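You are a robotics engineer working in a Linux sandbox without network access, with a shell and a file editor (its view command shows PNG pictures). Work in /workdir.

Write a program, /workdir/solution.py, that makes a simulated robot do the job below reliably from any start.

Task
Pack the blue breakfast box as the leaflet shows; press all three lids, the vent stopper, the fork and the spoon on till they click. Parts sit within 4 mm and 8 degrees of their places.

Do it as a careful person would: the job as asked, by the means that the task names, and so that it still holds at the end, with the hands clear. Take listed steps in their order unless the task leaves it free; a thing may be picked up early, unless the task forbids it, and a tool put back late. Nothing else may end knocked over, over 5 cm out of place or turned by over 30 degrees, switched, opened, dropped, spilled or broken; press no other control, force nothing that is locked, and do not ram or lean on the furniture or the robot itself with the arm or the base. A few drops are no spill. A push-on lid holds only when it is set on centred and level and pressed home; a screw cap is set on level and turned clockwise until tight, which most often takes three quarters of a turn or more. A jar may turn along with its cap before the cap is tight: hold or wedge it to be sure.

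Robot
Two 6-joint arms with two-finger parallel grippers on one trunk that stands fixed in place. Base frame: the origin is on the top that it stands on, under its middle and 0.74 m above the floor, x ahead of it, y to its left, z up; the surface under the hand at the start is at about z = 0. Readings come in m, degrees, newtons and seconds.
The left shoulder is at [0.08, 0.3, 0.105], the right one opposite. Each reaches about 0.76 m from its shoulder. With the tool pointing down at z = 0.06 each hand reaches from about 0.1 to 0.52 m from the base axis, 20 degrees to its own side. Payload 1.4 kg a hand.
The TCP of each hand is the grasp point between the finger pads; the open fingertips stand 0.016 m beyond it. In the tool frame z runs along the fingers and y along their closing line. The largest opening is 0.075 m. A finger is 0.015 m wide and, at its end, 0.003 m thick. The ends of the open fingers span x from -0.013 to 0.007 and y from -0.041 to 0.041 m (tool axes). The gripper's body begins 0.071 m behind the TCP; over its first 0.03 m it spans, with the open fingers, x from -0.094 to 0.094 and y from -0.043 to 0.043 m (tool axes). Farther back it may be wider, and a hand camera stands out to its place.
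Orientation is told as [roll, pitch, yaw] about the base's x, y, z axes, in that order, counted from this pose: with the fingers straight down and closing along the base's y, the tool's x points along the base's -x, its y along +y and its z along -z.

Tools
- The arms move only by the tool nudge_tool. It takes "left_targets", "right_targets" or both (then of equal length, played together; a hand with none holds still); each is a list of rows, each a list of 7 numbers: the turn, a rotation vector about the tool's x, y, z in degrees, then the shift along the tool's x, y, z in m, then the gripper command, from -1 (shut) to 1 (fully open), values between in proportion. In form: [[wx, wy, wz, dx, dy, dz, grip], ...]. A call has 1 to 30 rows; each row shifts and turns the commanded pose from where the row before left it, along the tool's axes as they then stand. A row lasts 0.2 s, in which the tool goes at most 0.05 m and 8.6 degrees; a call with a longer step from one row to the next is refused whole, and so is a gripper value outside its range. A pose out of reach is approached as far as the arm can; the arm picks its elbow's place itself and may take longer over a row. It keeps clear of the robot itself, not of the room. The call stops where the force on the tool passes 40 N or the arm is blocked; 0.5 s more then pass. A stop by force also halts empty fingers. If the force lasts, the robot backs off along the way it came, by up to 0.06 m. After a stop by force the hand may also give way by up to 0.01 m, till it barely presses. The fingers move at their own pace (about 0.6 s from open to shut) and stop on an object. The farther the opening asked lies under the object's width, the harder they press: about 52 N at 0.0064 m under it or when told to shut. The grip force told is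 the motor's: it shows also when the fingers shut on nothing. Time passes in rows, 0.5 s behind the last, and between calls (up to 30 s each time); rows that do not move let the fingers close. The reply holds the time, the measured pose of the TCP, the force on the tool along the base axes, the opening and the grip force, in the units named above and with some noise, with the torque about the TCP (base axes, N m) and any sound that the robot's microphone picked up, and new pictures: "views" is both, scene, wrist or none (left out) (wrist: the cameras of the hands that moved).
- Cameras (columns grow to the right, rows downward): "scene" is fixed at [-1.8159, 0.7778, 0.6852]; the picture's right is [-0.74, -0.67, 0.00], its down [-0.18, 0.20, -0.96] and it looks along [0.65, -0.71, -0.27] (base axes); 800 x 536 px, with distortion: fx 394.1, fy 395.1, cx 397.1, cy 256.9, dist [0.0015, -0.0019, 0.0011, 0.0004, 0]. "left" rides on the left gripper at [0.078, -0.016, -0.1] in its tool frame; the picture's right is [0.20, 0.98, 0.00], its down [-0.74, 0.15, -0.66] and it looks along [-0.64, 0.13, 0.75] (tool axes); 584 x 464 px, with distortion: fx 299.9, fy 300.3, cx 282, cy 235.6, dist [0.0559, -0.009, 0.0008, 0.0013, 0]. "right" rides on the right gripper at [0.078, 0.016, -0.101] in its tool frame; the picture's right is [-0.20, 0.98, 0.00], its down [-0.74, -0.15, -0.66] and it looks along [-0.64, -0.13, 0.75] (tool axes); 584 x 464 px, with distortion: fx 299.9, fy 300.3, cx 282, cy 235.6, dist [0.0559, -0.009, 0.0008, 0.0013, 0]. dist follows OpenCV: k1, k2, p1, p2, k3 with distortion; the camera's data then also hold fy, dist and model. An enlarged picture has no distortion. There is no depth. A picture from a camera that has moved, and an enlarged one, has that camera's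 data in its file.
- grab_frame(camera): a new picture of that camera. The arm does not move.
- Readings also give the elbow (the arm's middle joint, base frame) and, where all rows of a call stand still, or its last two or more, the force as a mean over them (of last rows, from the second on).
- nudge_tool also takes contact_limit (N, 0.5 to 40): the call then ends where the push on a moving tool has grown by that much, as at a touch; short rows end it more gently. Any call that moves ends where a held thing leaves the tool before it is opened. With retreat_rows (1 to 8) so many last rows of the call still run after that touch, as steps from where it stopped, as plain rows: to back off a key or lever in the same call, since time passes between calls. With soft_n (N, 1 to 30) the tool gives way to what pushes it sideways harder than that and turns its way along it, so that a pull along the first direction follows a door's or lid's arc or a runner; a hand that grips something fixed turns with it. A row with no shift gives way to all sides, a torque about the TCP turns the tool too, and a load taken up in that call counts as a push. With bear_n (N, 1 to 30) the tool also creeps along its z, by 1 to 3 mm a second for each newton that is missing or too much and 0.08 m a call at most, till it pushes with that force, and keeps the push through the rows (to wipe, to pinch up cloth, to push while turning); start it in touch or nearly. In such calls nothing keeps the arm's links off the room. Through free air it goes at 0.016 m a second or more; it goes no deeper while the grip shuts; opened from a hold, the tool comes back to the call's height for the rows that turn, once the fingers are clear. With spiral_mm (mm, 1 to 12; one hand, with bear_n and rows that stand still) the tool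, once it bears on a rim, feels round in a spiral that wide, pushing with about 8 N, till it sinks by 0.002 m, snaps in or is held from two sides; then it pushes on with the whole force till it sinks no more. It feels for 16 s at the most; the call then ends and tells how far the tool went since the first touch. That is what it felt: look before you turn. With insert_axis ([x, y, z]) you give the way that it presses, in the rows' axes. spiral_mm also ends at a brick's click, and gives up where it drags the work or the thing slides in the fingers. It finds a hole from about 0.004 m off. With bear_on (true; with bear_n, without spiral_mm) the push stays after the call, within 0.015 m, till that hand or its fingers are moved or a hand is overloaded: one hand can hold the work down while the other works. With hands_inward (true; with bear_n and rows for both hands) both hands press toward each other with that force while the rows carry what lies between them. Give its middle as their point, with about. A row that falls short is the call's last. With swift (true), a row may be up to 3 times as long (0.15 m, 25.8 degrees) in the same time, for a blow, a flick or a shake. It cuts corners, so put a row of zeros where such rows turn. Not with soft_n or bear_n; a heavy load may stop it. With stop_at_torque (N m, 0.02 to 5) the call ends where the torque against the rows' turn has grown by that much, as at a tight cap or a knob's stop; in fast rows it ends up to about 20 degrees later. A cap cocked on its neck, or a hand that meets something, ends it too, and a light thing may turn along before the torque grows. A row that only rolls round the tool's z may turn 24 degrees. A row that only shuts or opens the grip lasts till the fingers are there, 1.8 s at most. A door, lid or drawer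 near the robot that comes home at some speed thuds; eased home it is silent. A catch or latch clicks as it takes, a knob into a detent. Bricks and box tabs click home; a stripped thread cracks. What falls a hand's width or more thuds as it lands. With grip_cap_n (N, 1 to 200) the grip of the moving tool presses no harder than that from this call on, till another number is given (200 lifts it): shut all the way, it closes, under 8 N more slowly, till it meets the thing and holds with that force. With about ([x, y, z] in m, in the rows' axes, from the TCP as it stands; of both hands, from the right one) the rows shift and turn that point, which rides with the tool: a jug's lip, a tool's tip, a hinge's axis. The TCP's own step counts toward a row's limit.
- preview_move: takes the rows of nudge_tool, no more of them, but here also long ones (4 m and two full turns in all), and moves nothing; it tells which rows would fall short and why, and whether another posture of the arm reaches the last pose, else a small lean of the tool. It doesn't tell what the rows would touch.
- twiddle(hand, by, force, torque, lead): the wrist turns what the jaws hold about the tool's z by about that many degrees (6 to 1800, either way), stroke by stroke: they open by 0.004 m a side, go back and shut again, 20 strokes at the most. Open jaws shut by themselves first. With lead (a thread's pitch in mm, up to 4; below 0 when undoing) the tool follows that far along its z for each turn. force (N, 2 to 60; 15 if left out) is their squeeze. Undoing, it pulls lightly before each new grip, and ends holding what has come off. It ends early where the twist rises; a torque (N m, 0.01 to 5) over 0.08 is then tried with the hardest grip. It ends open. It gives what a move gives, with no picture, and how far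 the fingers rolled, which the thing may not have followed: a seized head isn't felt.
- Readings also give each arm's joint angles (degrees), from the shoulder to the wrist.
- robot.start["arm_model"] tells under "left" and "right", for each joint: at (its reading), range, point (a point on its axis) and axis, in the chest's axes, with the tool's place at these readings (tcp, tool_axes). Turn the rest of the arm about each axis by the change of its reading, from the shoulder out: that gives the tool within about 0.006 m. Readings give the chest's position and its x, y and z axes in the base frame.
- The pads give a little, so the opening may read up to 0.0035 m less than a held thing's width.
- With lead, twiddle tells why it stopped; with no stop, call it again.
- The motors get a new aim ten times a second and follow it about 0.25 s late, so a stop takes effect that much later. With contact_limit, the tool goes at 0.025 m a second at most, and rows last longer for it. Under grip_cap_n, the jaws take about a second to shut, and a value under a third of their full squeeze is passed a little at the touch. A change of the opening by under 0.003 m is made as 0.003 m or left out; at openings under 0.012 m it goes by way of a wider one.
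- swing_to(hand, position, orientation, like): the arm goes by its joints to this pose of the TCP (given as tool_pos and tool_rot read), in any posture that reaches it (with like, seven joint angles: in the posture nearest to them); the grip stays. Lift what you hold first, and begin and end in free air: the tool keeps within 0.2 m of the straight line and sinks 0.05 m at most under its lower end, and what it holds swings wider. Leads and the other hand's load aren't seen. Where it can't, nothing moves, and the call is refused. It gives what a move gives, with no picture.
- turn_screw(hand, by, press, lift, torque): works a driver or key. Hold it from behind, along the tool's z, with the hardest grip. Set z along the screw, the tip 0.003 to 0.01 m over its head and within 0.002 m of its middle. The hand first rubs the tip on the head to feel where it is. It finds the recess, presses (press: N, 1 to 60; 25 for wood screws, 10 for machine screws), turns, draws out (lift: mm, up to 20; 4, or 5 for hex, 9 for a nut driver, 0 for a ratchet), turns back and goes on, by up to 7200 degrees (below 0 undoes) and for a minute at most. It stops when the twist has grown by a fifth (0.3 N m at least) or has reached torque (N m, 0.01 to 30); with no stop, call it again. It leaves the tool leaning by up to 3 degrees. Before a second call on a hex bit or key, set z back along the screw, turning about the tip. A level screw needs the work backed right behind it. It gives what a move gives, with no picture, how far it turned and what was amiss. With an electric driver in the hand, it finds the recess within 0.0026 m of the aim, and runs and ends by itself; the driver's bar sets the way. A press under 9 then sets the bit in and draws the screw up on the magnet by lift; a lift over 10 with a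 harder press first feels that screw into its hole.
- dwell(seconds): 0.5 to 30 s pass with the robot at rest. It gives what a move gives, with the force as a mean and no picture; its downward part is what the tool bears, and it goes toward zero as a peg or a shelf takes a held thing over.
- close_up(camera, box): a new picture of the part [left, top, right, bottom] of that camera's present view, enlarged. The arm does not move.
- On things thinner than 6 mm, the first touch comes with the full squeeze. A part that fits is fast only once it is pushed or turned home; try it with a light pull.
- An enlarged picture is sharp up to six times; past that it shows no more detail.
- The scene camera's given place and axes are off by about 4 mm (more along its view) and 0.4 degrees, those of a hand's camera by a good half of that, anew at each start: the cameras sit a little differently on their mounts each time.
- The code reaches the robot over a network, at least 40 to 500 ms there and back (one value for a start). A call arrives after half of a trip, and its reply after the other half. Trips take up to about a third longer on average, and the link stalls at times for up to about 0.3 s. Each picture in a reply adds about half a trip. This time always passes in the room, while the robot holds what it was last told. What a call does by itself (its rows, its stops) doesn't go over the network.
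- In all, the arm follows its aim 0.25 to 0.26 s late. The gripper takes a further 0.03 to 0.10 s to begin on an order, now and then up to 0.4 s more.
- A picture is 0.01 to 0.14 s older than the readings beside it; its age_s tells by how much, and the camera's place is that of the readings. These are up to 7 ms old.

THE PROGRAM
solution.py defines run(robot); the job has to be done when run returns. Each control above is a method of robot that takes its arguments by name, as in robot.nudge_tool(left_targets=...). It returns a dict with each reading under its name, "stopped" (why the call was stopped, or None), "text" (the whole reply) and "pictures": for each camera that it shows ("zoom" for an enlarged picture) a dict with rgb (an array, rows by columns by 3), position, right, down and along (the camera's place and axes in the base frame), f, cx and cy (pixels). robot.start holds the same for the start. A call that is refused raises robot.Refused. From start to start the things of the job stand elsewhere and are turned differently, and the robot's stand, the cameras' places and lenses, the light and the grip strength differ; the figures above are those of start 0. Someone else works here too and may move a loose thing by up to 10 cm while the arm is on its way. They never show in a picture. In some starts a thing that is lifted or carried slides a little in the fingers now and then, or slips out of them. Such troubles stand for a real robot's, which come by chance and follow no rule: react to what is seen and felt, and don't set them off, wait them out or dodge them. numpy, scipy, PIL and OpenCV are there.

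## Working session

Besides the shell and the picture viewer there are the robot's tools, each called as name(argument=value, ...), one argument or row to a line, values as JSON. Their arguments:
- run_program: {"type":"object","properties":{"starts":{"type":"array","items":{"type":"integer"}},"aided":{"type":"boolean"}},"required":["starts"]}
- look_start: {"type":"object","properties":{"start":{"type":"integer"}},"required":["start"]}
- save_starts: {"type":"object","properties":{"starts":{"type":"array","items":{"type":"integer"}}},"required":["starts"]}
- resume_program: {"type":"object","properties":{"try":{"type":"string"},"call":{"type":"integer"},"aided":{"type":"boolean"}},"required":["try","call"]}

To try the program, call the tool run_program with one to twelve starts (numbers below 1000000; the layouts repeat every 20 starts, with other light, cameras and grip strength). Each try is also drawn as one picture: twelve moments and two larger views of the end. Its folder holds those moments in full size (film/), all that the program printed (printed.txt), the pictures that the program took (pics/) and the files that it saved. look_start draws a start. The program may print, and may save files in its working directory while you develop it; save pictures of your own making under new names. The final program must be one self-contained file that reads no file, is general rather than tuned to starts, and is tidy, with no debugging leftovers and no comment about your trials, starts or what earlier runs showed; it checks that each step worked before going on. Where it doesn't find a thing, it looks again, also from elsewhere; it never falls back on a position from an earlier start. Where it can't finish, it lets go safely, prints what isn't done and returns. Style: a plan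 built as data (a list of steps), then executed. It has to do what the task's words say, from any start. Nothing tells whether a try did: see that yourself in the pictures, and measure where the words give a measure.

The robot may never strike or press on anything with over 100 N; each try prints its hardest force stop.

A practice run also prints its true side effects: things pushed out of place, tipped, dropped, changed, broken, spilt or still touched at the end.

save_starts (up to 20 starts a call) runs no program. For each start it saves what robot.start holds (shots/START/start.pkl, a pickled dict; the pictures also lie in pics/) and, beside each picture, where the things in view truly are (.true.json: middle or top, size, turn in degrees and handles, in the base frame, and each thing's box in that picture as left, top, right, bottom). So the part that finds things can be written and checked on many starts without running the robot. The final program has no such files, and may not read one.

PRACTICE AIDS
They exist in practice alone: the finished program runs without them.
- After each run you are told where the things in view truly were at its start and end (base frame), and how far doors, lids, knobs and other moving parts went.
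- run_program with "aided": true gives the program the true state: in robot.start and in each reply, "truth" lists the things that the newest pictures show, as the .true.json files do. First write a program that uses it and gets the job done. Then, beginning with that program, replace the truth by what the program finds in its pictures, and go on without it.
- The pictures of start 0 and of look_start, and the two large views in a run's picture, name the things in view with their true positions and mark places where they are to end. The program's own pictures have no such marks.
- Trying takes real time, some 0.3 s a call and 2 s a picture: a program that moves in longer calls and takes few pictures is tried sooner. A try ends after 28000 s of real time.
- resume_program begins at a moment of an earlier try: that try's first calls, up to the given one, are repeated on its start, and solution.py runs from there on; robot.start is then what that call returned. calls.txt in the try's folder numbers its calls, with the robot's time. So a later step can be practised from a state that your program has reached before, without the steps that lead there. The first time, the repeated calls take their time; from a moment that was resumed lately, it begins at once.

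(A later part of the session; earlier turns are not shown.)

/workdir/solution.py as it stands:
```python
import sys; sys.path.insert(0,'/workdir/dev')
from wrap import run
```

run_program(
  starts=[507,510,511,513,516,508],
  aided=true,
)

```text
start 507: the program ran to its end; ended at 636 s after 303 calls; force stops 0; side effects: none; picture: runs/151_start507/film.png
truly, at the start (base frame, m): blue breakfast box middle [0.305, 0.029, 0.028], turned -91.0 degrees; long divider middle [0.404, 0.228, 0.033], turned -90.0 degrees; green dip pot middle [0.436, 0.117, 0.018], turned 69.0 degrees; red dip pot middle [0.234, 0.395, 0.028], turned -90.0 degrees; toasted sandwich middle [0.404, 0.295, 0.026], turned -135.0 degrees; toasted sandwich middle [0.344, 0.469, 0.026], turned -10.0 degrees; green pot lid middle [0.314, 0.31, 0.015], turned -90.0 degrees; red pot lid middle [0.039, 0.113, 0.005], turned -37.0 degrees; box lid middle [0.404, -0.225, 0.026], turned -90.0 degrees; orange fork middle [0.234, -0.209, 0.023], turned -90.0 degrees; orange spoon middle [0.294, -0.208, 0.023], turned -90.0 degrees; grey packing board middle [0.344, 0.335, 0.013], turned -90.0 degrees; black packing board middle [0.344, -0.255, 0.009], turned -90.0 degrees; napkin middle [0.326, -0.52, 0.024], its own corners [[0.333, -0.535, 0.001], [0.389, -0.601, 0.005], [0.402, -0.529, 0.031], [0.207, -0.433, 0.003]], 23% lying open; leaflet middle [0.609, 0.065, 0.133], turned -89.0 degrees; blue cooling board middle [0.384, -0.27, -0.264], turned -90.0 degrees
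truly, at the end (base frame, m): blue breakfast box middle [0.305, 0.028, 0.028], turned -91.0 degrees; long divider middle [0.304, 0.007, 0.027], turned -91.0 degrees; short divider middle [0.303, -0.029, 0.027], turned -91.0 degrees; green dip pot middle [0.333, -0.031, 0.022], turned 131.0 degrees; toasted sandwich middle [0.404, 0.295, 0.026], turned -135.0 degrees; toasted sandwich middle [0.344, 0.469, 0.026], turned -10.0 degrees; green pot lid middle [0.314, 0.31, 0.015], turned -90.0 degrees; red pot lid middle [0.263, -0.023, 0.054], turned -24.0 degrees; box lid middle [0.404, -0.225, 0.026], turned -90.0 degrees; orange fork middle [0.234, -0.209, 0.023], turned -90.0 degrees; orange spoon middle [0.294, -0.208, 0.023], turned -90.0 degrees; napkin middle [0.326, -0.52, 0.024], its own corners [[0.333, -0.535, 0.001], [0.389, -0.601, 0.005], [0.402, -0.529, 0.031], [0.207, -0.433, 0.003]], 23% lying open; grey packing board middle [0.344, 0.335, 0.013], turned -90.0 degrees; black packing board middle [0.344, -0.255, 0.009], turned -90.0 degrees
Stopped, as the red pot lid is not to be seen. Not done: red pot lid, green pot lid, first sandwich, second sandwich, box lid, stopper, fork, spoon

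start 510: the program ran to its end; ended at 309 s after 144 calls; force stops 0; side effects: none; picture: runs/151_start510/film.png
truly, at the start (base frame, m): blue breakfast box middle [0.333, -0.009, 0.028], turned -91.0 degrees; long divider middle [0.404, 0.178, 0.033], turned -90.0 degrees; short divider middle [0.259, 0.18, 0.033], turned 0.0 degrees; green dip pot middle [0.175, 0.222, 0.023], turned -60.0 degrees; red dip pot middle [0.234, 0.345, 0.028], turned -90.0 degrees; toasted sandwich middle [0.48, 0.363, 0.026], turned -103.0 degrees; toasted sandwich middle [0.34, 0.355, 0.026], turned -24.0 degrees; green pot lid middle [0.314, 0.26, 0.015], turned -90.0 degrees; red pot lid middle [0.196, 0.132, 0.011], turned 121.0 degrees; box lid middle [0.392, -0.255, 0.026], turned -94.0 degrees; orange fork middle [0.224, -0.228, 0.023], turned -94.0 degrees; orange spoon middle [0.284, -0.232, 0.023], turned -94.0 degrees; grey packing board middle [0.344, 0.285, 0.013], turned -90.0 degrees; black packing board middle [0.331, -0.281, 0.009], turned -94.0 degrees; napkin middle [0.326, -0.57, 0.024], its own corners [[0.333, -0.585, 0.001], [0.389, -0.651, 0.005], [0.402, -0.579, 0.031], [0.207, -0.483, 0.003]], 23% lying open; leaflet middle [0.602, 0.003, 0.133], turned -89.0 degrees
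truly, at the end (base frame, m): blue breakfast box middle [0.332, -0.009, 0.028], turned -91.0 degrees; long divider middle [0.331, -0.031, 0.027], turned -91.0 degrees; short divider middle [0.33, -0.065, 0.027], turned -91.0 degrees; green dip pot middle [0.175, 0.222, 0.023], turned -60.0 degrees; red dip pot middle [0.293, -0.058, 0.025], turned -90.0 degrees; toasted sandwich middle [0.48, 0.363, 0.026], turned -103.0 degrees; toasted sandwich middle [0.34, 0.355, 0.026], turned -24.0 degrees; green pot lid middle [0.314, 0.26, 0.015], turned -90.0 degrees; red pot lid middle [0.196, 0.132, 0.011], turned 121.0 degrees; box lid middle [0.392, -0.255, 0.026], turned -94.0 degrees; orange fork middle [0.224, -0.228, 0.023], turned -94.0 degrees; orange spoon middle [0.284, -0.232, 0.023], turned -94.0 degrees; napkin middle [0.326, -0.57, 0.024], its own corners [[0.333, -0.585, 0.001], [0.389, -0.651, 0.005], [0.402, -0.579, 0.031], [0.207, -0.483, 0.003]], 23% lying open; black packing board middle [0.331, -0.281, 0.009], turned -94.0 degrees; grey packing board middle [0.344, 0.285, 0.013], turned -90.0 degrees
Stopped, as no hand can take the red pot to its place. Not done: red pot, green pot, red pot lid, green pot lid, first sandwich, second sandwich, box lid, stopper, fork, spoon

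start 511: the program ran to its end; ended at 2105 s after 760 calls; force stops 0; side effects: none; picture: runs/151_start511/film.png
truly, at the start (base frame, m): blue breakfast box middle [0.343, -0.059, 0.028], turned -98.0 degrees; long divider middle [0.404, 0.128, 0.033], turned -90.0 degrees; short divider middle [0.259, 0.13, 0.033], turned 0.0 degrees; green dip pot middle [0.165, 0.127, 0.018], turned -106.0 degrees; red dip pot middle [0.234, 0.295, 0.028], turned -90.0 degrees; toasted sandwich middle [0.278, 0.374, 0.026], turned -165.0 degrees; toasted sandwich middle [0.475, 0.237, 0.026], turned -1.0 degrees; red pot lid middle [0.115, -0.054, 0.005], turned -138.0 degrees; box lid middle [0.394, -0.329, 0.026], turned -93.0 degrees; orange fork middle [0.225, -0.305, 0.023], turned -93.0 degrees; orange spoon middle [0.285, -0.307, 0.023], turned -93.0 degrees; grey packing board middle [0.344, 0.235, 0.013], turned -90.0 degrees; black packing board middle [0.332, -0.356, 0.009], turned -93.0 degrees; leaflet middle [0.609, -0.047, 0.133], turned -90.0 degrees; napkin middle [0.326, -0.62, 0.024], its own corners [[0.333, -0.635, 0.001], [0.389, -0.701, 0.005], [0.402, -0.629, 0.031], [0.207, -0.533, 0.003]], 23% lying open
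truly, at the end (base frame, m): blue breakfast box middle [0.346, -0.059, 0.028], turned -98.0 degrees; long divider middle [0.343, -0.08, 0.027], turned -98.0 degrees; toasted sandwich middle [0.323, -0.019, 0.02], turned 83.0 degrees; toasted sandwich middle [0.378, -0.026, 0.02], turned -98.0 degrees; box lid middle [0.306, -0.117, 0.068], turned -88.0 degrees; orange fork middle [0.225, -0.305, 0.023], turned -93.0 degrees; orange spoon middle [0.285, -0.307, 0.023], turned -93.0 degrees; napkin middle [0.326, -0.62, 0.024], its own corners [[0.333, -0.635, 0.001], [0.389, -0.701, 0.005], [0.402, -0.629, 0.031], [0.207, -0.533, 0.003]], 23% lying open; black packing board middle [0.332, -0.356, 0.009], turned -93.0 degrees; grey packing board middle [0.344, 0.235, 0.013], turned -90.0 degrees
Stopped, as the box lid is not to be seen. Not done: box lid, stopper, fork, spoon

start 513: the program ran to its end; ended at 342 s after 169 calls; force stops 0; side effects: none; picture: runs/151_start513/film.png
truly, at the start (base frame, m): blue breakfast box middle [0.344, 0.14, 0.028], turned -90.0 degrees; long divider middle [0.404, 0.328, 0.033], turned -90.0 degrees; short divider middle [0.259, 0.33, 0.033], turned 0.0 degrees; green dip pot middle [0.452, 0.211, 0.018], turned -44.0 degrees; red dip pot middle [0.234, 0.495, 0.028], turned -90.0 degrees; toasted sandwich middle [0.456, 0.479, 0.026], turned 20.0 degrees; toasted sandwich middle [0.202, 0.235, 0.016], turned 86.0 degrees; green pot lid middle [0.314, 0.41, 0.015], turned -90.0 degrees; red pot lid middle [0.483, 0.4, 0.015], turned 87.0 degrees; box lid middle [0.439, -0.186, 0.026], turned -89.0 degrees; orange vent stopper middle [0.212, 0.031, 0.009], turned -47.0 degrees; orange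 fork middle [0.234, -0.109, 0.023], turned -90.0 degrees; orange spoon middle [0.294, -0.108, 0.023], turned -90.0 degrees; napkin middle [0.326, -0.42, 0.024], its own corners [[0.333, -0.435, 0.001], [0.389, -0.501, 0.005], [0.402, -0.429, 0.031], [0.207, -0.333, 0.003]], 23% lying open; grey packing board middle [0.344, 0.435, 0.013], turned -90.0 degrees; black packing board middle [0.344, -0.155, 0.009], turned -90.0 degrees
truly, at the end (base frame, m): blue breakfast box middle [0.342, 0.139, 0.028], turned -90.0 degrees; long divider middle [0.341, 0.117, 0.027], turned -90.0 degrees; short divider middle [0.341, 0.081, 0.027], turned -89.0 degrees; green dip pot middle [0.364, 0.068, 0.022], turned -52.0 degrees; red dip pot middle [0.311, 0.081, 0.022], turned -168.0 degrees; toasted sandwich middle [0.456, 0.479, 0.026], turned 20.0 degrees; toasted sandwich middle [0.202, 0.235, 0.016], turned 86.0 degrees; green pot lid middle [0.314, 0.41, 0.015], turned -90.0 degrees; red pot lid middle [0.483, 0.4, 0.015], turned 87.0 degrees; box lid middle [0.439, -0.186, 0.026], turned -89.0 degrees; orange vent stopper middle [0.212, 0.031, 0.009], turned -47.0 degrees; orange fork middle [0.234, -0.109, 0.023], turned -90.0 degrees; orange spoon middle [0.294, -0.108, 0.023], turned -90.0 degrees; napkin middle [0.326, -0.42, 0.024], its own corners [[0.333, -0.435, 0.001], [0.389, -0.501, 0.005], [0.402, -0.429, 0.031], [0.207, -0.333, 0.003]], 23% lying open; grey packing board middle [0.344, 0.435, 0.013], turned -90.0 degrees
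Stopped, as no hand can take the green pot to its place. Not done: green pot, red pot lid, green pot lid, first sandwich, second sandwich, box lid, stopper, fork, spoon

start 516: the program ran to its end; ended at 1522 s after 797 calls; force stops 0; side effects: none; picture: runs/151_start516/film.png
truly, at the start (base frame, m): blue breakfast box middle [0.317, -0.078, 0.028], turned -104.0 degrees; long divider middle [0.404, 0.128, 0.033], turned -90.0 degrees; short divider middle [0.259, 0.13, 0.033], turned 0.0 degrees; green dip pot middle [0.175, 0.103, 0.023], turned -60.0 degrees; toasted sandwich middle [0.394, 0.323, 0.026], turned 179.0 degrees; toasted sandwich middle [0.419, 0.218, 0.026], turned 0.0 degrees; green pot lid middle [0.314, 0.21, 0.015], turned -90.0 degrees; red pot lid middle [0.285, 0.391, 0.013], turned 1.0 degrees; box lid middle [0.404, -0.325, 0.026], turned -90.0 degrees; orange fork middle [0.234, -0.309, 0.023], turned -90.0 degrees; orange spoon middle [0.294, -0.308, 0.023], turned -90.0 degrees; black packing board middle [0.344, -0.355, 0.009], turned -90.0 degrees; grey packing board middle [0.344, 0.235, 0.013], turned -90.0 degrees; leaflet middle [0.608, -0.072, 0.133], turned -87.0 degrees; napkin middle [0.326, -0.62, 0.024], its own corners [[0.333, -0.635, 0.001], [0.389, -0.701, 0.005], [0.402, -0.629, 0.031], [0.207, -0.533, 0.003]], 23% lying open
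truly, at the end (base frame, m): blue breakfast box middle [0.317, -0.079, 0.028], turned -104.0 degrees; long divider middle [0.311, -0.101, 0.027], turned -104.0 degrees; toasted sandwich middle [0.299, -0.038, 0.02], turned 77.0 degrees; toasted sandwich middle [0.351, -0.049, 0.02], turned -104.0 degrees; red pot lid middle [0.272, -0.128, 0.037], turned -55.0 degrees; box lid middle [0.317, -0.079, 0.064], turned -104.0 degrees; orange fork middle [0.234, -0.309, 0.023], turned -90.0 degrees; orange spoon middle [0.294, -0.308, 0.023], turned -90.0 degrees; napkin middle [0.326, -0.62, 0.024], its own corners [[0.333, -0.635, 0.001], [0.389, -0.701, 0.005], [0.402, -0.629, 0.031], [0.207, -0.533, 0.003]], 23% lying open; black packing board middle [0.344, -0.355, 0.009], turned -90.0 degrees; grey packing board middle [0.344, 0.235, 0.013], turned -90.0 degrees
Stopped, as the stopper is not to be seen. Not done: stopper, fork, spoon

start 508: the program ran to its end; ended at 762 s after 396 calls; force stops 0; side effects: none; picture: runs/151_start508/film.png
truly, at the start (base frame, m): blue breakfast box middle [0.301, -0.072, 0.028], turned -95.0 degrees; long divider middle [0.404, 0.128, 0.033], turned -90.0 degrees; short divider middle [0.259, 0.13, 0.033], turned 0.0 degrees; green dip pot middle [0.385, 0.398, 0.024], turned 157.0 degrees; red dip pot middle [0.234, 0.295, 0.028], turned -90.0 degrees; toasted sandwich middle [0.221, 0.391, 0.025], turned 165.0 degrees; toasted sandwich middle [0.493, 0.198, 0.026], turned 165.0 degrees; green pot lid middle [0.314, 0.21, 0.015], turned -90.0 degrees; red pot lid middle [0.189, 0.091, 0.011], turned 85.0 degrees; box lid middle [0.384, -0.321, 0.026], turned -91.0 degrees; orange fork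 middle [0.214, -0.303, 0.023], turned -91.0 degrees; orange spoon middle [0.274, -0.304, 0.023], turned -91.0 degrees; grey packing board middle [0.344, 0.235, 0.013], turned -90.0 degrees; black packing board middle [0.324, -0.351, 0.009], turned -91.0 degrees; leaflet middle [0.596, -0.06, 0.133], turned -90.0 degrees; napkin middle [0.326, -0.62, 0.024], its own corners [[0.333, -0.635, 0.001], [0.389, -0.701, 0.005], [0.402, -0.629, 0.031], [0.207, -0.533, 0.003]], 23% lying open
truly, at the end (base frame, m): blue breakfast box middle [0.301, -0.072, 0.028], turned -95.0 degrees; long divider middle [0.299, -0.094, 0.027], turned -95.0 degrees; short divider middle [0.296, -0.129, 0.027], turned -95.0 degrees; green dip pot middle [0.328, -0.132, 0.022], turned 34.0 degrees; toasted sandwich middle [0.221, 0.391, 0.024], turned 166.0 degrees; toasted sandwich middle [0.493, 0.198, 0.026], turned 165.0 degrees; green pot lid middle [0.317, -0.136, 0.051], turned 99.0 degrees; red pot lid middle [0.265, -0.128, 0.037], turned -99.0 degrees; box lid middle [0.384, -0.321, 0.026], turned -91.0 degrees; orange vent stopper middle [0.186, -0.411, 0.019], turned -101.0 degrees; orange fork middle [0.214, -0.303, 0.023], turned -91.0 degrees; orange spoon middle [0.274, -0.304, 0.023], turned -91.0 degrees; napkin middle [0.326, -0.62, 0.024], its own corners [[0.333, -0.635, 0.001], [0.389, -0.701, 0.005], [0.402, -0.629, 0.031], [0.207, -0.533, 0.003]], 23% lying open; black packing board middle [0.324, -0.351, 0.009], turned -91.0 degrees; grey packing board middle [0.344, 0.235, 0.013], turned -90.0 degrees
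Stopped, as the green pot lid is not to be seen. Not done: green pot lid, first sandwich, second sandwich, box lid, stopper, fork, spoon
```

```bash
cd /workdir && ls && wc -l src/* && diff -r src src_bak_150 && echo same && cat dev/final.py && ls runs | tail -8
```

```text
__pycache__
dev
lg
mont.py
nl
pics
py
runs
shots
sm
solution.py
src
src_bak_020
src_bak_040
src_bak_079
src_bak_101
src_bak_143
src_bak_144pre
src_bak_150
start0
tab.py
v
   110 src/a_geom.py
   117 src/b_chain.py
   120 src/c_shape.py
   183 src/d_parts.py
    42 src/d_tint.py
   160 src/e_view.py
    88 src/f_calib.py
   302 src/g_world.py
   289 src/h_arm.py
   218 src/i_holds.py
   469 src/j_skills.py
    69 src/k_plan.py
  2167 total
same
"""Writes the standalone program (no notes)."""
import re,sys,ast,build
s=build.source()
s=s.replace("def note(*words):\n    pass\n\n\n","")
s=''.join(l for l in s.splitlines(True) if not re.match(r'\s*note\(',l) and '# dev' not in l)
assert 'note' not in s
ast.parse(s)
open(sys.argv[1] if len(sys.argv)>1 else '/workdir/solution.py','w').write(s)
print(len(s.splitlines()),'lines')
150_start520
150_start521
151_start507
151_start508
151_start510
151_start511
151_start513
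151_start516
```

```bash
cd /workdir && ./py final.py && sed -n 1,560p solution.py
```

```text
2145 lines
"""Pack the breakfast box as its leaflet shows.

Each arm first looks over the table and calibrates itself on the grain of the
wood. Parts are found by colour and measured by fitting their outlines. PLAN,
at the end of the file, lists the steps; each is checked by sight and repeated
if its part is not in place. Lengths are in m and angles in rad, except in the
shape tables, which are in mm.
"""
import re
from copy import copy
from dataclasses import dataclass, field, replace
from functools import cache, cached_property
from itertools import combinations, permutations, product

import cv2
import numpy as np
from scipy.ndimage import gaussian_filter1d
from scipy.optimize import least_squares
from scipy.spatial import ConvexHull
from scipy.spatial.distance import cdist
from scipy.spatial.transform import Rotation

MM = 0.001
DEG = np.pi / 180
UP = np.array([0.0, 0.0, 1.0])


class Setback(Exception):
    """An attempt went wrong; the step may be tried again."""


class DeadEnd(Exception):
    """The job cannot be finished."""


# ------------------------------------------------------------------ geometry

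def pose(rotation=None, position=None):
    T = np.eye(4)
    if rotation is not None:
        T[:3, :3] = rotation
    if position is not None:
        T[:3, 3] = position
    return T


def turn(vector):
    """The pose that turns by this rotation vector."""
    return pose(cv2.Rodrigues(np.array(vector, float))[0])


def shift(x=0.0, y=0.0, z=0.0):
    return pose(position=[x, y, z])


def spin(axis, angle):
    """Turns about axis 0, 1 or 2; angle may be an array."""
    angle = np.asarray(angle, float)
    T = np.zeros(angle.shape + (4, 4))
    i, j = (axis + 1) % 3, (axis + 2) % 3
    T[..., axis, axis] = T[..., 3, 3] = 1
    T[..., i, i] = T[..., j, j] = np.cos(angle)
    T[..., j, i] = np.sin(angle)
    T[..., i, j] = -T[..., j, i]
    return T


def inverse(T):
    return np.linalg.inv(T)


def apply(T, points):
    return points @ np.swapaxes(T[..., :3, :3], -1, -2) + T[..., None, :3, 3]


def rotvec(T):
    return Rotation.from_matrix(T[..., :3, :3]).as_rotvec()


def twist(T):
    """A pose as six numbers: rotation vector and shift."""
    return np.r_[rotvec(T), T[:3, 3]]


def untwist(x):
    return shift(*x[3:]) @ turn(x[:3])


def norm(v):
    return np.linalg.norm(v, axis=-1)


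def unit(v):
    return v / np.maximum(norm(v), 1e-12)[..., None]


def yaw_of(T):
    return np.arctan2(T[1, 0], T[0, 0])


def lean_of(T):
    return np.arccos(np.clip(T[2, 2], -1, 1))


def ramp(value, low, high):
    """0 at low, 1 at high, in proportion between."""
    return np.clip((value - low) / (high - low), 0, 1)


DOWN = spin(1, np.pi)


# ---------------------------------------------------------------- kinematics

class Chain:
    """An arm's joints: swing, shoulder, elbow, wrist pitch, side tilt and roll."""
    STIFFNESS = np.array([300, 480, 340, 25, 25, 25])

    def __init__(self, start, hand):
        model = start['arm_model'][hand]
        real = [0, 1, 3, 4, 5, 6]
        at = np.radians(model['at'])[real]
        point = np.array(model['point'])[real] + start['chest position']
        axis = unit(np.array(model['axis'])[real])
        tool = pose(np.array(model['tool_axes']).T, np.add(model['tcp'], start['chest position']))
        side = np.sign(axis[0, 2])
        ends = (np.radians(model['range'])[real] - np.array([[0, 0, 0, 0, np.pi / 2, 0]]).T)
        self.limits = np.sort(ends * np.array([[side, 1, 1, 1, side, side]]).T, axis=1)
        self.base = np.r_[point[0, :2], point[1, 2]]
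        self.offset = norm(point[1] - self.base)
        self.upper, self.fore = norm(point[2] - point[1]), norm(point[3] - point[2])
        elbow = np.arctan2(np.cross(point[2] - point[1], point[3] - point[2]) @ axis[2],
                           (point[2] - point[1]) @ (point[3] - point[2]))
        self.crank = at[2] - elbow
        wrist = point[4] + axis[4] * ((point[5] - point[4]) @ axis[4])
        self.neck = norm(wrist - point[3])
        self.hand = shift(*(tool[:3, 3] - wrist) @ tool[:3, :3])

    def frames(self, q):
        """The frames at the shoulder, elbow, forearm's end, wrist and tool."""
        q = np.moveaxis(np.asarray(q, float), -1, 0)
        shoulder = shift(*self.base) @ spin(2, q[0]) @ shift(x=self.offset) @ spin(1, q[1])
        elbow = shoulder @ shift(z=self.upper) @ spin(1, q[2] - self.crank)
        end = elbow @ shift(z=self.fore) @ spin(1, q[3] + self.crank)
        wrist = end @ shift(z=self.neck) @ spin(0, q[4]) @ spin(2, q[5])
        return shoulder, elbow, end, wrist, wrist @ self.hand

    def forward(self, q):
        return self.frames(q)[-1]

    def solve(self, T):
        """The joint angles for tool poses; the elbow's is nan where out of reach."""
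        wrist = T @ inverse(self.hand)
        p = wrist[..., :3, 3] - self.base
        swing = np.arctan2(p[..., 1], p[..., 0])
        local = spin(2, -swing) @ wrist
        tilt = -np.arcsin(np.clip(local[..., 1, 2], -1, 1))
        pitch = np.arctan2(local[..., 0, 2], local[..., 2, 2]) % (2 * np.pi)
        roll = np.arctan2(local[..., 1, 0], local[..., 1, 1])
        out = np.hypot(p[..., 0], p[..., 1]) - self.offset - self.neck * np.sin(pitch)
        high = p[..., 2] - self.neck * np.cos(pitch)
        cos = (out ** 2 + high ** 2 - self.upper ** 2 - self.fore ** 2) / (2 * self.upper * self.fore)
        bend = np.arccos(np.where(np.abs(cos) < 1, cos, np.nan))
        shoulder = np.arctan2(out, high) - np.arctan2(self.fore * np.sin(bend), self.upper + self.fore * cos)
        elbow = bend + self.crank
        return np.stack([swing, shoulder, elbow, pitch - shoulder - elbow, tilt, roll], axis=-1)

    def wind_up(self, q, point):
        """How far beyond q the joints are aimed for each newton with which a point of the tool presses down."""
        heights = apply(self.forward(q + 1e-4 * np.eye(7, 6)), point)[:, 0, 2]
        return (heights[6] - heights[:6]) / 1e-4 / self.STIFFNESS

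    def loads(self, q):
        """Gravity's torque on the shoulder, elbow, wrist pitch and side tilt, in N m."""
        shoulder, elbow, end, wrist, tool = (T[..., :3, :] for T in self.frames(q))
        masses = [(tool @ [-0.01, 0, -0.11, 1], 9), (end[..., 3], 9), (elbow[..., 3], 12)]
        joints = [(shoulder, shoulder[..., 1], 3), (elbow, elbow[..., 1], 2),
                  (end, end[..., 1], 1), (wrist, end[..., 0], 1)]
        return np.stack([sum(weight * np.cross(at - frame[..., 3], axis)[..., 2] for at, weight in masses[:n])
                         for frame, axis, n in joints], axis=-1)


class Model:
    """Where a hand and its camera truly are, given the joint readings.

    The errors are: joint offsets, the arm's foot, the camera's mount, and the
    give and the play of the joints that carry weight.
    """
    USUAL = np.r_[np.zeros(6), 0, -0.9 * DEG, 0, 7 * MM, 0, -5 * MM,
                  np.zeros(6), np.array([4, -4, 20, 40, 21, 7]) * DEG / 100]
    DOUBT = np.r_[np.array([1, 0.6, 0.8, 3, 2.5, 2.5, 0.25, 0.4, 0.01]) * DEG, np.array([5, 4, 3]) * MM,
                  [0.2 * DEG] * 3, np.array([1.8, 1.8, 3.5]) * MM, np.array([2, 5, 20, 20, 7, 5]) * DEG / 100]

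    def __init__(self, start, hand):
        self.chain = Chain(start, hand)
        self.told_mount = inverse(read_pose(start, hand)) @ camera_pose(start['pictures'][hand])
        self.set(self.USUAL)

    def set(self, errors):
        self.errors = errors
        self.foot = shift(*self.chain.base[:2]) @ untwist(errors[6:12]) @ shift(*-self.chain.base[:2])
        self.mount = self.told_mount @ untwist(errors[12:18])

    def slack(self, q):
        loads = self.chain.loads(q)
        slack = np.zeros(np.shape(q)) + self.errors[:6]
        slack[..., 1:5] += loads * self.errors[18:22]
        slack[..., [1, 4]] += np.tanh(10 * loads[..., [0, 3]]) * self.errors[22:]
        return slack

    def tool(self, q):
        return self.foot @ self.chain.forward(q + self.slack(q))

    def joints(self, T):
        """The readings at which the tool truly has the pose T."""
        q = self.chain.solve(inverse(self.foot) @ T)
        return q - self.slack(q - self.errors[:6])


def read_pose(reply, hand):
    angles = Rotation.from_euler('xyz', reply[hand + '_tool_rot'], degrees=True)
    return pose(angles.as_matrix(), reply[hand + '_tool_pos']) @ DOWN


def camera_pose(picture):
    u, _, v = np.linalg.svd(np.c_[picture['right'], picture['down'], picture['along']])
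    return pose(u @ v, picture['position'])


# -------------------------------------------------------------------- shapes

def block(x, y, z):
    """The corners of a cuboid; each argument holds its two bounds."""
    return np.array([(a, b, c) for a in x for b in y for c in z], float)


def ring(length, width, radius, z, x=0.0, y=0.0, steps=4):
    """The outline of a rounded rectangle at height z."""
    angle = (np.arange(4)[:, None] + np.linspace(0, 1, steps + 1)).ravel() * np.pi / 2
    corner = np.repeat([[1, 1], [-1, 1], [-1, -1], [1, -1]], steps + 1, axis=0)
    flat = corner * [length / 2 - radius, width / 2 - radius] + radius * np.c_[np.cos(angle), np.sin(angle)]
    return np.c_[flat + [x, y], np.full(len(flat), z)]


def oval(length, width, z, x=0.0, y=0.0, steps=32):
    angle = np.arange(steps) * 2 * np.pi / steps
    return np.c_[x + length / 2 * np.cos(angle), y + width / 2 * np.sin(angle), np.full(steps, z)]


def lathe(*levels, steps=32):
    """A round solid from its (diameter, height) levels."""
    return np.vstack([oval(d, d, z, steps=steps) for d, z in levels])


def prism(outline, low, high):
    return np.array([(x, y, z) for x, y, *_ in outline for z in (low, high)], float)


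def bar(x, y, z, bevel):
    """A cuboid with bevelled edges."""
    inner = np.array([x, y, z]) + [bevel, -bevel]
    return np.vstack([block(*np.where(np.arange(3)[:, None] == axis, [x, y, z], inner)) for axis in range(3)])


class Shape:
    """A union of convex solids, with sample points along the edges that show.

    The edges are those of the outline solids, if these are given apart, those of
    the loops, which are drawn on the underside or on faces that look up, and that of a mouth.
    keep picks among the edges by their ends. A smooth shape shows no creases.
    """

    def __init__(self, solids, outline=None, loops=(), mouth=(), spacing=3.0, keep=None, smooth=False):
        self.solids = [s * MM for s in solids]
        self.planes = [np.unique(ConvexHull(s).equations.round(6), axis=0) for s in self.solids]
        self.corners = np.vstack(self.solids)
        self.low, self.high = self.corners.min(0), self.corners.max(0)
        self.middle, self.radius = (self.low + self.high) / 2, norm(self.high - self.low) / 2
        edges = [(a, b, *[UP if a[2] else -UP] * 2) for loop in loops for a, b in zip(loop, np.roll(loop, 1, axis=0))]
        edges += [(a, b, UP, unit(np.cross(UP, a - b))) for a, b in zip(mouth, np.roll(mouth, 1, axis=0))]
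        for solid in solids if outline is None else outline:
            hull = ConvexHull(solid)
            normal = hull.equations[:, :3]
            edges += [(*solid[np.delete(hull.simplices[i], k)], normal[i], normal[j])
                      for (i, k), j in np.ndenumerate(hull.neighbors) if i < j and normal[i] @ normal[j] < 0.9999]
        a, b, first, second = np.moveaxis(np.array([e for e in edges if not keep or keep(e[0], e[1])]), 1, 0)
        count = np.ceil(norm(b - a) / spacing).astype(int)
        edge = np.repeat(np.arange(len(a)), count)
        share = np.concatenate([(np.arange(n) + 0.5) / n for n in count if n])
        self.points = (a[edge] + share[:, None] * (b - a)[edge]) * MM
        self.tangents = unit(b - a)[edge]
        self.faces = np.stack([first[edge], second[edge]])
        self.lengths = norm(b - a)[edge] / count[edge] * MM
        bend = (first * second).sum(1)[edge]
        self.sharp = (bend < 0.8) & (not smooth) | (bend > 0.9999)
        apart = self.points[self.sharp] - self.points[:, None]
        across = norm(np.cross(apart, self.tangents[:, None]))
        parallel = np.abs(self.tangents @ self.tangents[self.sharp].T) > 0.9
        beside = parallel & (across > 0.6 * MM) & (across > 0.45 * norm(apart))
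        self.rooms = np.where(beside, across, 1).min(1, initial=1)

    def skin(self, spacing):
        """Points all over the solids' faces, closer together on small solids."""
        points = [self.corners]
        for solid in self.solids:
            step = max(spacing, norm(np.ptp(solid, axis=0)) / 14)
            for a, b, c in solid[ConvexHull(solid).simplices]:
                count = int(max(norm(b - a), norm(c - a), norm(c - b)) / step) + 1
                shares = np.array([(i, j) for i in range(count + 1) for j in range(count + 1 - i)]) / count
                points.append(a + shares @ [b - a, c - a])
        points = np.vstack(points)
        return points[np.unique(np.round(points / spacing), axis=0, return_index=True)[1]]

    def distance(self, points):
        """How far points lie outside; less than the truth near corners."""
        return np.min([(points @ p[:, :3].T + p[:, 3]).max(-1) for p in self.planes], axis=0)

    def hides(self, eye, points, grow):
        """Whether the shape, grown by a margin, lies between eye and each point."""
        hidden = np.zeros(len(points), bool)
        near = np.flatnonzero(norm(np.cross(unit(points - eye), self.middle - eye)) < self.radius + 2 * abs(grow))
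        for p in self.planes if len(near) else ():
            start = p[:, :3] @ eye + p[:, 3] - grow
            gain = start - (points[near] @ p[:, :3].T + p[:, 3] - grow)
            crossing = start / np.where(gain == 0, 1e-12, gain)
            enter = np.where(gain >= 0, crossing, 0).max(1).clip(0)
            hidden[near] |= enter < np.where(gain < 0, crossing, 1).min(1).clip(None, 1)
        return hidden

    def hides_at(self, T, eye, points, grow):
        """The same, with the shape at the pose T."""
        local = inverse(T)
        return self.hides(apply(local, eye)[0], apply(local, points), grow)

    def edges(self, eye, blur=0.0):
        """The samples that show from eye, their outward ways, and which bound the whole shape.

        A crease that lies within the angle blur of another edge is left out.
        """
        facing = (self.faces * (eye - self.points)).sum(-1) > 0
        rim = facing[0] != facing[1]
        shown = np.flatnonzero(rim | (facing[0] & self.sharp & (self.rooms > blur * norm(eye - self.points))))
        shown = shown[~self.hides(eye, self.points[shown], -0.2 * MM)]
        ray = self.points[shown] - eye
        outward = unit(np.cross(ray, self.tangents[shown]))
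        outward *= np.where((outward * self.faces[:, shown].sum(0)).sum(1) < 0, -1, 1)[:, None]
        return shown, outward, rim[shown] & ~self.hides(eye, eye + 3 * (ray + 0.8 * MM * outward), 0)


def slab(length, width, radius, low, high, steps=4):
    return prism(ring(length, width, radius, 0, steps=steps), low, high)


def plate(length):
    """A divider's plate, with its chamfered corners."""
    side = ((length / 2 - 2, 0), (length / 2, 2), (length / 2, 43.6), (length / 2 - 2, 45.6))
    return np.array([(x, sign * y, z) for x in (-1.5, 1.5) for sign in (1, -1) for y, z in side])


@cache
def sandwich(width):
    return Shape([np.vstack([slab(96.8, width, 5, 1.5, 29.5, 2), slab(93.8, width - 3, 4, 0, 31, 2)])], smooth=True)


def mirrored(*solids):
    """The solids and their mirror images in y."""
    return [np.array(solid, float) * [1, side, 1] for solid in solids for side in (1, -1)]


def cuts(*levels):
    """A finger's solids from its (z, back, thickness) levels."""
    faces = [block((back, 7), (0, thickness), [z]) for z, back, thickness in levels]
    return [np.vstack(pair) for pair in zip(faces, faces[1:])]


FINGER = cuts((16, -6, 3), (-15, -33, 8.5), (-38, -54, 20), (-44, -76, 24), (-60, -98, 36), (-85, -98, 45))
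FINGERS = [Shape([solid * [1, side, 1] for solid in FINGER]) for side in (1, -1)]
PALM = Shape([block((-92, 10), (-60, 60), (-100, -65))], spacing=8)
BRACKET = Shape([block((-75, 98), (-43, 43), (-125, -85)), block((-80, -5), (-38, 38), (-205, -125))], spacing=10)
LINK = Shape([lathe((80, 0), (80, 130), steps=8)], spacing=50)
TIP = np.vstack([block((-5.6, 5.55), (37.5, 40.25), [14.75]), block((-27.6, 5.8), (37.6, 44.5), [-10.25])])
FINGERTIPS = Shape(mirrored(TIP), spacing=1.0, keep=lambda a, b: max(a[2], b[2]) > 0)


def hand_shapes(tool, opening):
    return [(FINGERS[0], tool @ shift(y=opening / 2)), (FINGERS[1], tool @ shift(y=-opening / 2)), (PALM, tool)]


BOX_CORNER = np.array([(88, 59.2), (90, 61.6), (95.6, 56), (93.2, 54)])
BOX = Shape([block((-93, 93), (-59, 59), (0, 4)), block((93.2, 95.6), (-56, 56), (0, 56)),
             block((-95.6, -93.2), (-56, 56), (0, 56)), block((89.5, 94), (-5.5, 5.5), (0, 52)),
             *mirrored(block((-90, 90), (59.2, 61.6), (0, 56)), block((14.5, 25.5), (55.5, 60), (0, 52)),
                       prism(BOX_CORNER, 0, 56), prism(BOX_CORNER * [-1, 1], 0, 56))],
            outline=[slab(191.2, 123.2, 8, 14, 56)], mouth=ring(186.4, 118.4, 5.6, 56), spacing=4,
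            keep=lambda a, b: max(a[2], b[2]) > 50)
LONG_DIVIDER = Shape([plate(116), *mirrored(block((0, 5.5), (2, 5), (0, 45)))], outline=[plate(116)])
SHORT_DIVIDER = Shape([plate(70)])
POT = Shape([lathe((38.2, 0), (42.1, 2), (42.3, 35.8))], loops=[oval(38, 38, 35.8)])
POT_LID = Shape([lathe((48.3, 0), (48.3, 9.5), (47.8, 10.1), (46.8, 10.3))], loops=[oval(43.5, 43.5, 0)])
SANDWICH = sandwich(43.3)
FORK_PRINT = np.array([(-68.5, -3.3), (19, -3.3), (35.2, -12.2), (42, -12.2),
                       (42, 12.2), (35.2, 12.2), (19, 3.3), (-68.5, 3.3)])
LID_PLATE = slab(199.1, 131.3, 8.5, 0, 11.1)
BOX_LID = Shape([LID_PLATE, bar((-30, 30), (-6, 6), (10, 31), 1),
                 *mirrored(*(block((x - 3, x + 3), (33.7, 52.3), (11, 22)) for x in (-57, 12)))], outline=[LID_PLATE],
                loops=[oval(48.8, 29.6, 11.1, 43.9, 43), np.c_[FORK_PRINT - [0, 43], [11.1] * 8],
                       oval(8.8, 8.8, 11.1, 74, steps=12)])
STOPPER = Shape([lathe((18.4, 5), (18.4, 15), (17.2, 16.4), (14.4, 17)), lathe((8, 0), (8, 5), steps=12)], spacing=1.5)
STEM = bar((-68.5, 20), (-6, 6), (0, 9), 0.8)
FORK = Shape([STEM, prism(np.vstack(mirrored([(19, 5, 0), (35.5, 12.2, 0), (68.5, 11, 0)])), 2.5, 6.5)],
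             smooth=True, spacing=2.5, keep=lambda a, b: min(a[0], b[0]) < 60)
SPOON = Shape([STEM, np.vstack([oval(48.5, 30, 8.5, 44), oval(48.5, 30, 7, 44), oval(29, 18, 2, 44)])],
              smooth=True, spacing=2.5)
BOARD = Shape([slab(300, 300, 15, 0, 10)], spacing=8, smooth=True)
LEAFLET = Shape([np.vstack([block((-96.5, 96.5), (-210, 210), [0]), block((44, 50), (-210, 210), [265])])], spacing=10)
HOLDER = Shape([block((-9, 9), (-5, 5), (0, 16))])
RAIL = Shape([block((-3, 3), (-32, 32), (-8, 0))])
POLE = Shape([lathe((120, 0), (120, 90), steps=12), lathe((90, 0), (90, 600), steps=12)], spacing=20)
FOOT = Shape([block((-45, 45), (-105, 105), (0, 22)), block((-45, 45), (-45, 45), (0, 120))], spacing=10)


UPRIGHT, LEANING, ON_SIDE, OVER = (0, 0, 0), (0, 44, 0), (0, 90, 0), (180, 0, 0)


@dataclass(eq=False)
class Kind:
    """What things of one kind have in common; lengths in mm and angles in degrees.

    period: the turn after which it is the same, in rad (0 if round).
    floor, level: the usual height of its underside, and the height over that at which it is looked for.
    grips: for each way that it can lie: the fingertips' place, their closing line's turn from y, and the width there.
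    squeeze: the grip's most force in N.
    least: the width down to which it may be squeezed, if it is soft.
    lean: how far it may lean.
    reach: how far from a first guess its edges are looked for.
    marks: pairs of points that differ in lightness unless it is half a turn off.
    stands: the fixtures that it rests in at first.
    rolls: how far the closing line may slope.
    wedges: how far a finger that comes down along the box's wall may push it aside.
    sure: the match below which it is looked at more closely.
    sway: how far it may swing in the fingers when it slides.
    """
    shape: Shape
    period: float
    floor: float
    level: float
    grips: dict = field(default_factory=lambda: {UPRIGHT: []})
    squeeze: float = 200
    least: float = 0
    lean: float = 0.3
    reach: float = 12
    marks: tuple = ()
    stands: tuple = ()
    rolls: tuple = (0,)
    wedges: tuple = ()
    sure: float = 0.5
    sway: float = 10

    @cached_property
    def rests(self):
        """Its poses on a floor, upright first."""
        rests = [turn(np.radians(side)) @ shift(z=-self.shape.middle[2]) for side in self.grips]
        return [shift(z=-apply(T, self.shape.corners)[:, 2].min()) @ T for T in rests]

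    @property
    def stable(self):
        """Whether it stands on its own."""
        return np.ptp(self.shape.corners, axis=0)[:2].min() > 10 * MM

    @property
    def soft(self):
        return self.least > 0

    @property
    def portable(self):
        return bool(self.grips[UPRIGHT])

    def period_at(self, rest):
        """The turn about the vertical after which it is the same, when it lies in this way."""
        return self.period if abs(rest[2, 2]) > 0.9 else WHOLE

    def tilts(self, T):
        """How far a pose is tilted from each of the rests."""
        ups = np.array([rest[2, :3] for rest in self.rests])
        return np.arccos((ups @ T[2, :3]).clip(-1, 1)) if self.period else np.abs(np.arccos(ups[:, 2]) - lean_of(T))

    def rest_of(self, T):
        """The number of the rest that is nearest to a pose."""
        return int(self.tilts(T).argmin())


def round_grips(width, upright, lying, over, along=0):
    """Grips across a round thing, from the height of the fingertips for each way that it lies."""
    return {UPRIGHT: [((0, 0, upright), 0, width)], ON_SIDE: [((along, 0, lying), 0, width)],
            OVER: [((0, 0, over), 0, width)]}


def streak(start, end, aside):
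    """Points along a line, each paired with one beside it."""
    line = np.linspace(start, end, 8)
    return np.stack([line, line + aside], axis=1) * MM


HALF, WHOLE = np.pi, 2 * np.pi
SLOTS = [streak((91, 0, 25), (91, 0, 50), (0, aside, 0)) for aside in (14, -14)] + [
    streak((20, y, 25), (20, y, 50), (aside, 0, 0)) for y in (-57, 57) for aside in (14, -14)]
RIBS = [streak((3.5, y, 45), (5, y, 45), (0, 4 * y, 0)) for y in (-3.5, 3.5)] + [
    streak((5.7, y, 10), (5.7, y, 40), (0, 3, 0)) for y in range(-9, 9, 3)]
PRINTS = [streak((30, 43, 11), (58, 43, 11), (0, -21, 0)), streak((72, 0, 11), (76, 0, 11), (0, 12, 0))]
POT_GRIPS = round_grips(41, 23, 16, 20) | {ON_SIDE: [((0, 0, 16), 0, 41), ((0, 0, 1.5), 90, 36)]}
CUTLERY_GRIPS = {UPRIGHT: [((-20, 0, z), 0, 12) for z in (0, 3)]}
RAILS = [(RAIL, shift(x * MM)) for x in (-55, 15)]
KINDS = {
    'leaflet': Kind(LEAFLET, HALF, 0, 0, reach=25),
    'board': Kind(BOARD, HALF / 2, 0, 10),
    'box': Kind(BOX, WHOLE, 0, 40, marks=SLOTS),
    'long divider': Kind(LONG_DIVIDER, WHOLE, 10, 45, {UPRIGHT: [((0, y, 31), 90, 3) for y in (-22, 22)]}, reach=3,
                         marks=RIBS, stands=[(HOLDER, shift(y=y * MM)) for y in (-35, 35)], sure=1),
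    'short divider': Kind(SHORT_DIVIDER, HALF, 10, 45, {UPRIGHT: [((0, y, 31), 90, 3) for y in (0, -10, 10)]}, reach=3,
                          stands=[(HOLDER, shift(y=y * MM)) for y in (-21, 21)], sure=1),
    'pot': Kind(POT, 0, 5, 20, POT_GRIPS, 10, lean=8, sure=0.85),
    'pot lid': Kind(POT_LID, 0, 5, 7, round_grips(48, 3.5, 19, 3.5), lean=8, sure=0.8),
    'sandwich': Kind(SANDWICH, HALF, 5, 25, {UPRIGHT: [((x, 0, 21), 0, 43) for x in (0, -10, 10, -25, 25)]}, 2, 36,
                     lean=8, rolls=(0, -8, 8, -16, 16), wedges=(-3.5, 3.5)),
    'box lid': Kind(BOX_LID, WHOLE, 8, 10, {UPRIGHT: [((0, 0, 15), 0, 12)]}, lean=4, marks=PRINTS),
    'stopper': Kind(STOPPER, 0, 2, 12, round_grips(18, 8, 4.5, 8.5, 2.5) | {LEANING: [((1.7, 0, 6.5), 0, 18)]},
                    lean=8, reach=8, sure=1, sway=0.5),
    'fork': Kind(FORK, WHOLE, 18, 5, CUTLERY_GRIPS, lean=1, stands=RAILS),
    'spoon': Kind(SPOON, WHOLE, 18, 5, CUTLERY_GRIPS, lean=1, stands=RAILS),
}


# ------------------------------------------------------------------- colours

GREYS = ('dark', 'grey', 'pale', 'white')
WOOD_OVER_HAND = np.array([3.0, 2.45, 1.87])
RED_BY_YELLOW = np.array([(-0.3, -0.23), (0, 0), (0.25, 0.03), (0.35, 0.3), (0.8, 0.45)]).T


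def wood_colour(pictures):
    """The wood's colour in one camera, whose white balance shows on the grey hand at the pictures' lower edge."""
    hand = np.mean([rgb[-40:, 200:-200] for rgb in pictures], axis=(0, 1, 2))
    colours = np.vstack([rgb[::4, ::4] for rgb in pictures])
    return np.median(colours[likeness(colours, hand * WOOD_OVER_HAND, 'wood')], axis=0)


def likeness(rgb, wood, colour):
    """How much each pixel looks like the colour, judged against the wood in the same camera.

    Where the red is burnt out, it is told from the other two colours.
    """
    rgb = cv2.GaussianBlur(rgb, (0, 0), 0.7)
    r, g, b = np.moveaxis(np.log((rgb + np.float32(4)) / np.float32(wood + 4)), -1, 0)
    red, yellow, light, burnt = r - g, g - b, g, rgb[..., 0] > 245
    red[burnt] = np.maximum(red[burnt], np.interp(yellow[burnt], *RED_BY_YELLOW))
    warm, hue = red + yellow, yellow - red
    grey = ramp(warm, -0.12, -0.25) * ramp(warm, -1.05, -0.9)
    orange = ramp(red - 0.35 * yellow, 0.08, 0.15) * ramp(red, 0.08, 0.18)
    return {
        'wood': lambda: (warm > -0.28) & (warm < 0.48) & (red > -0.13) & (red < 0.38) & (light > -1.1),
```

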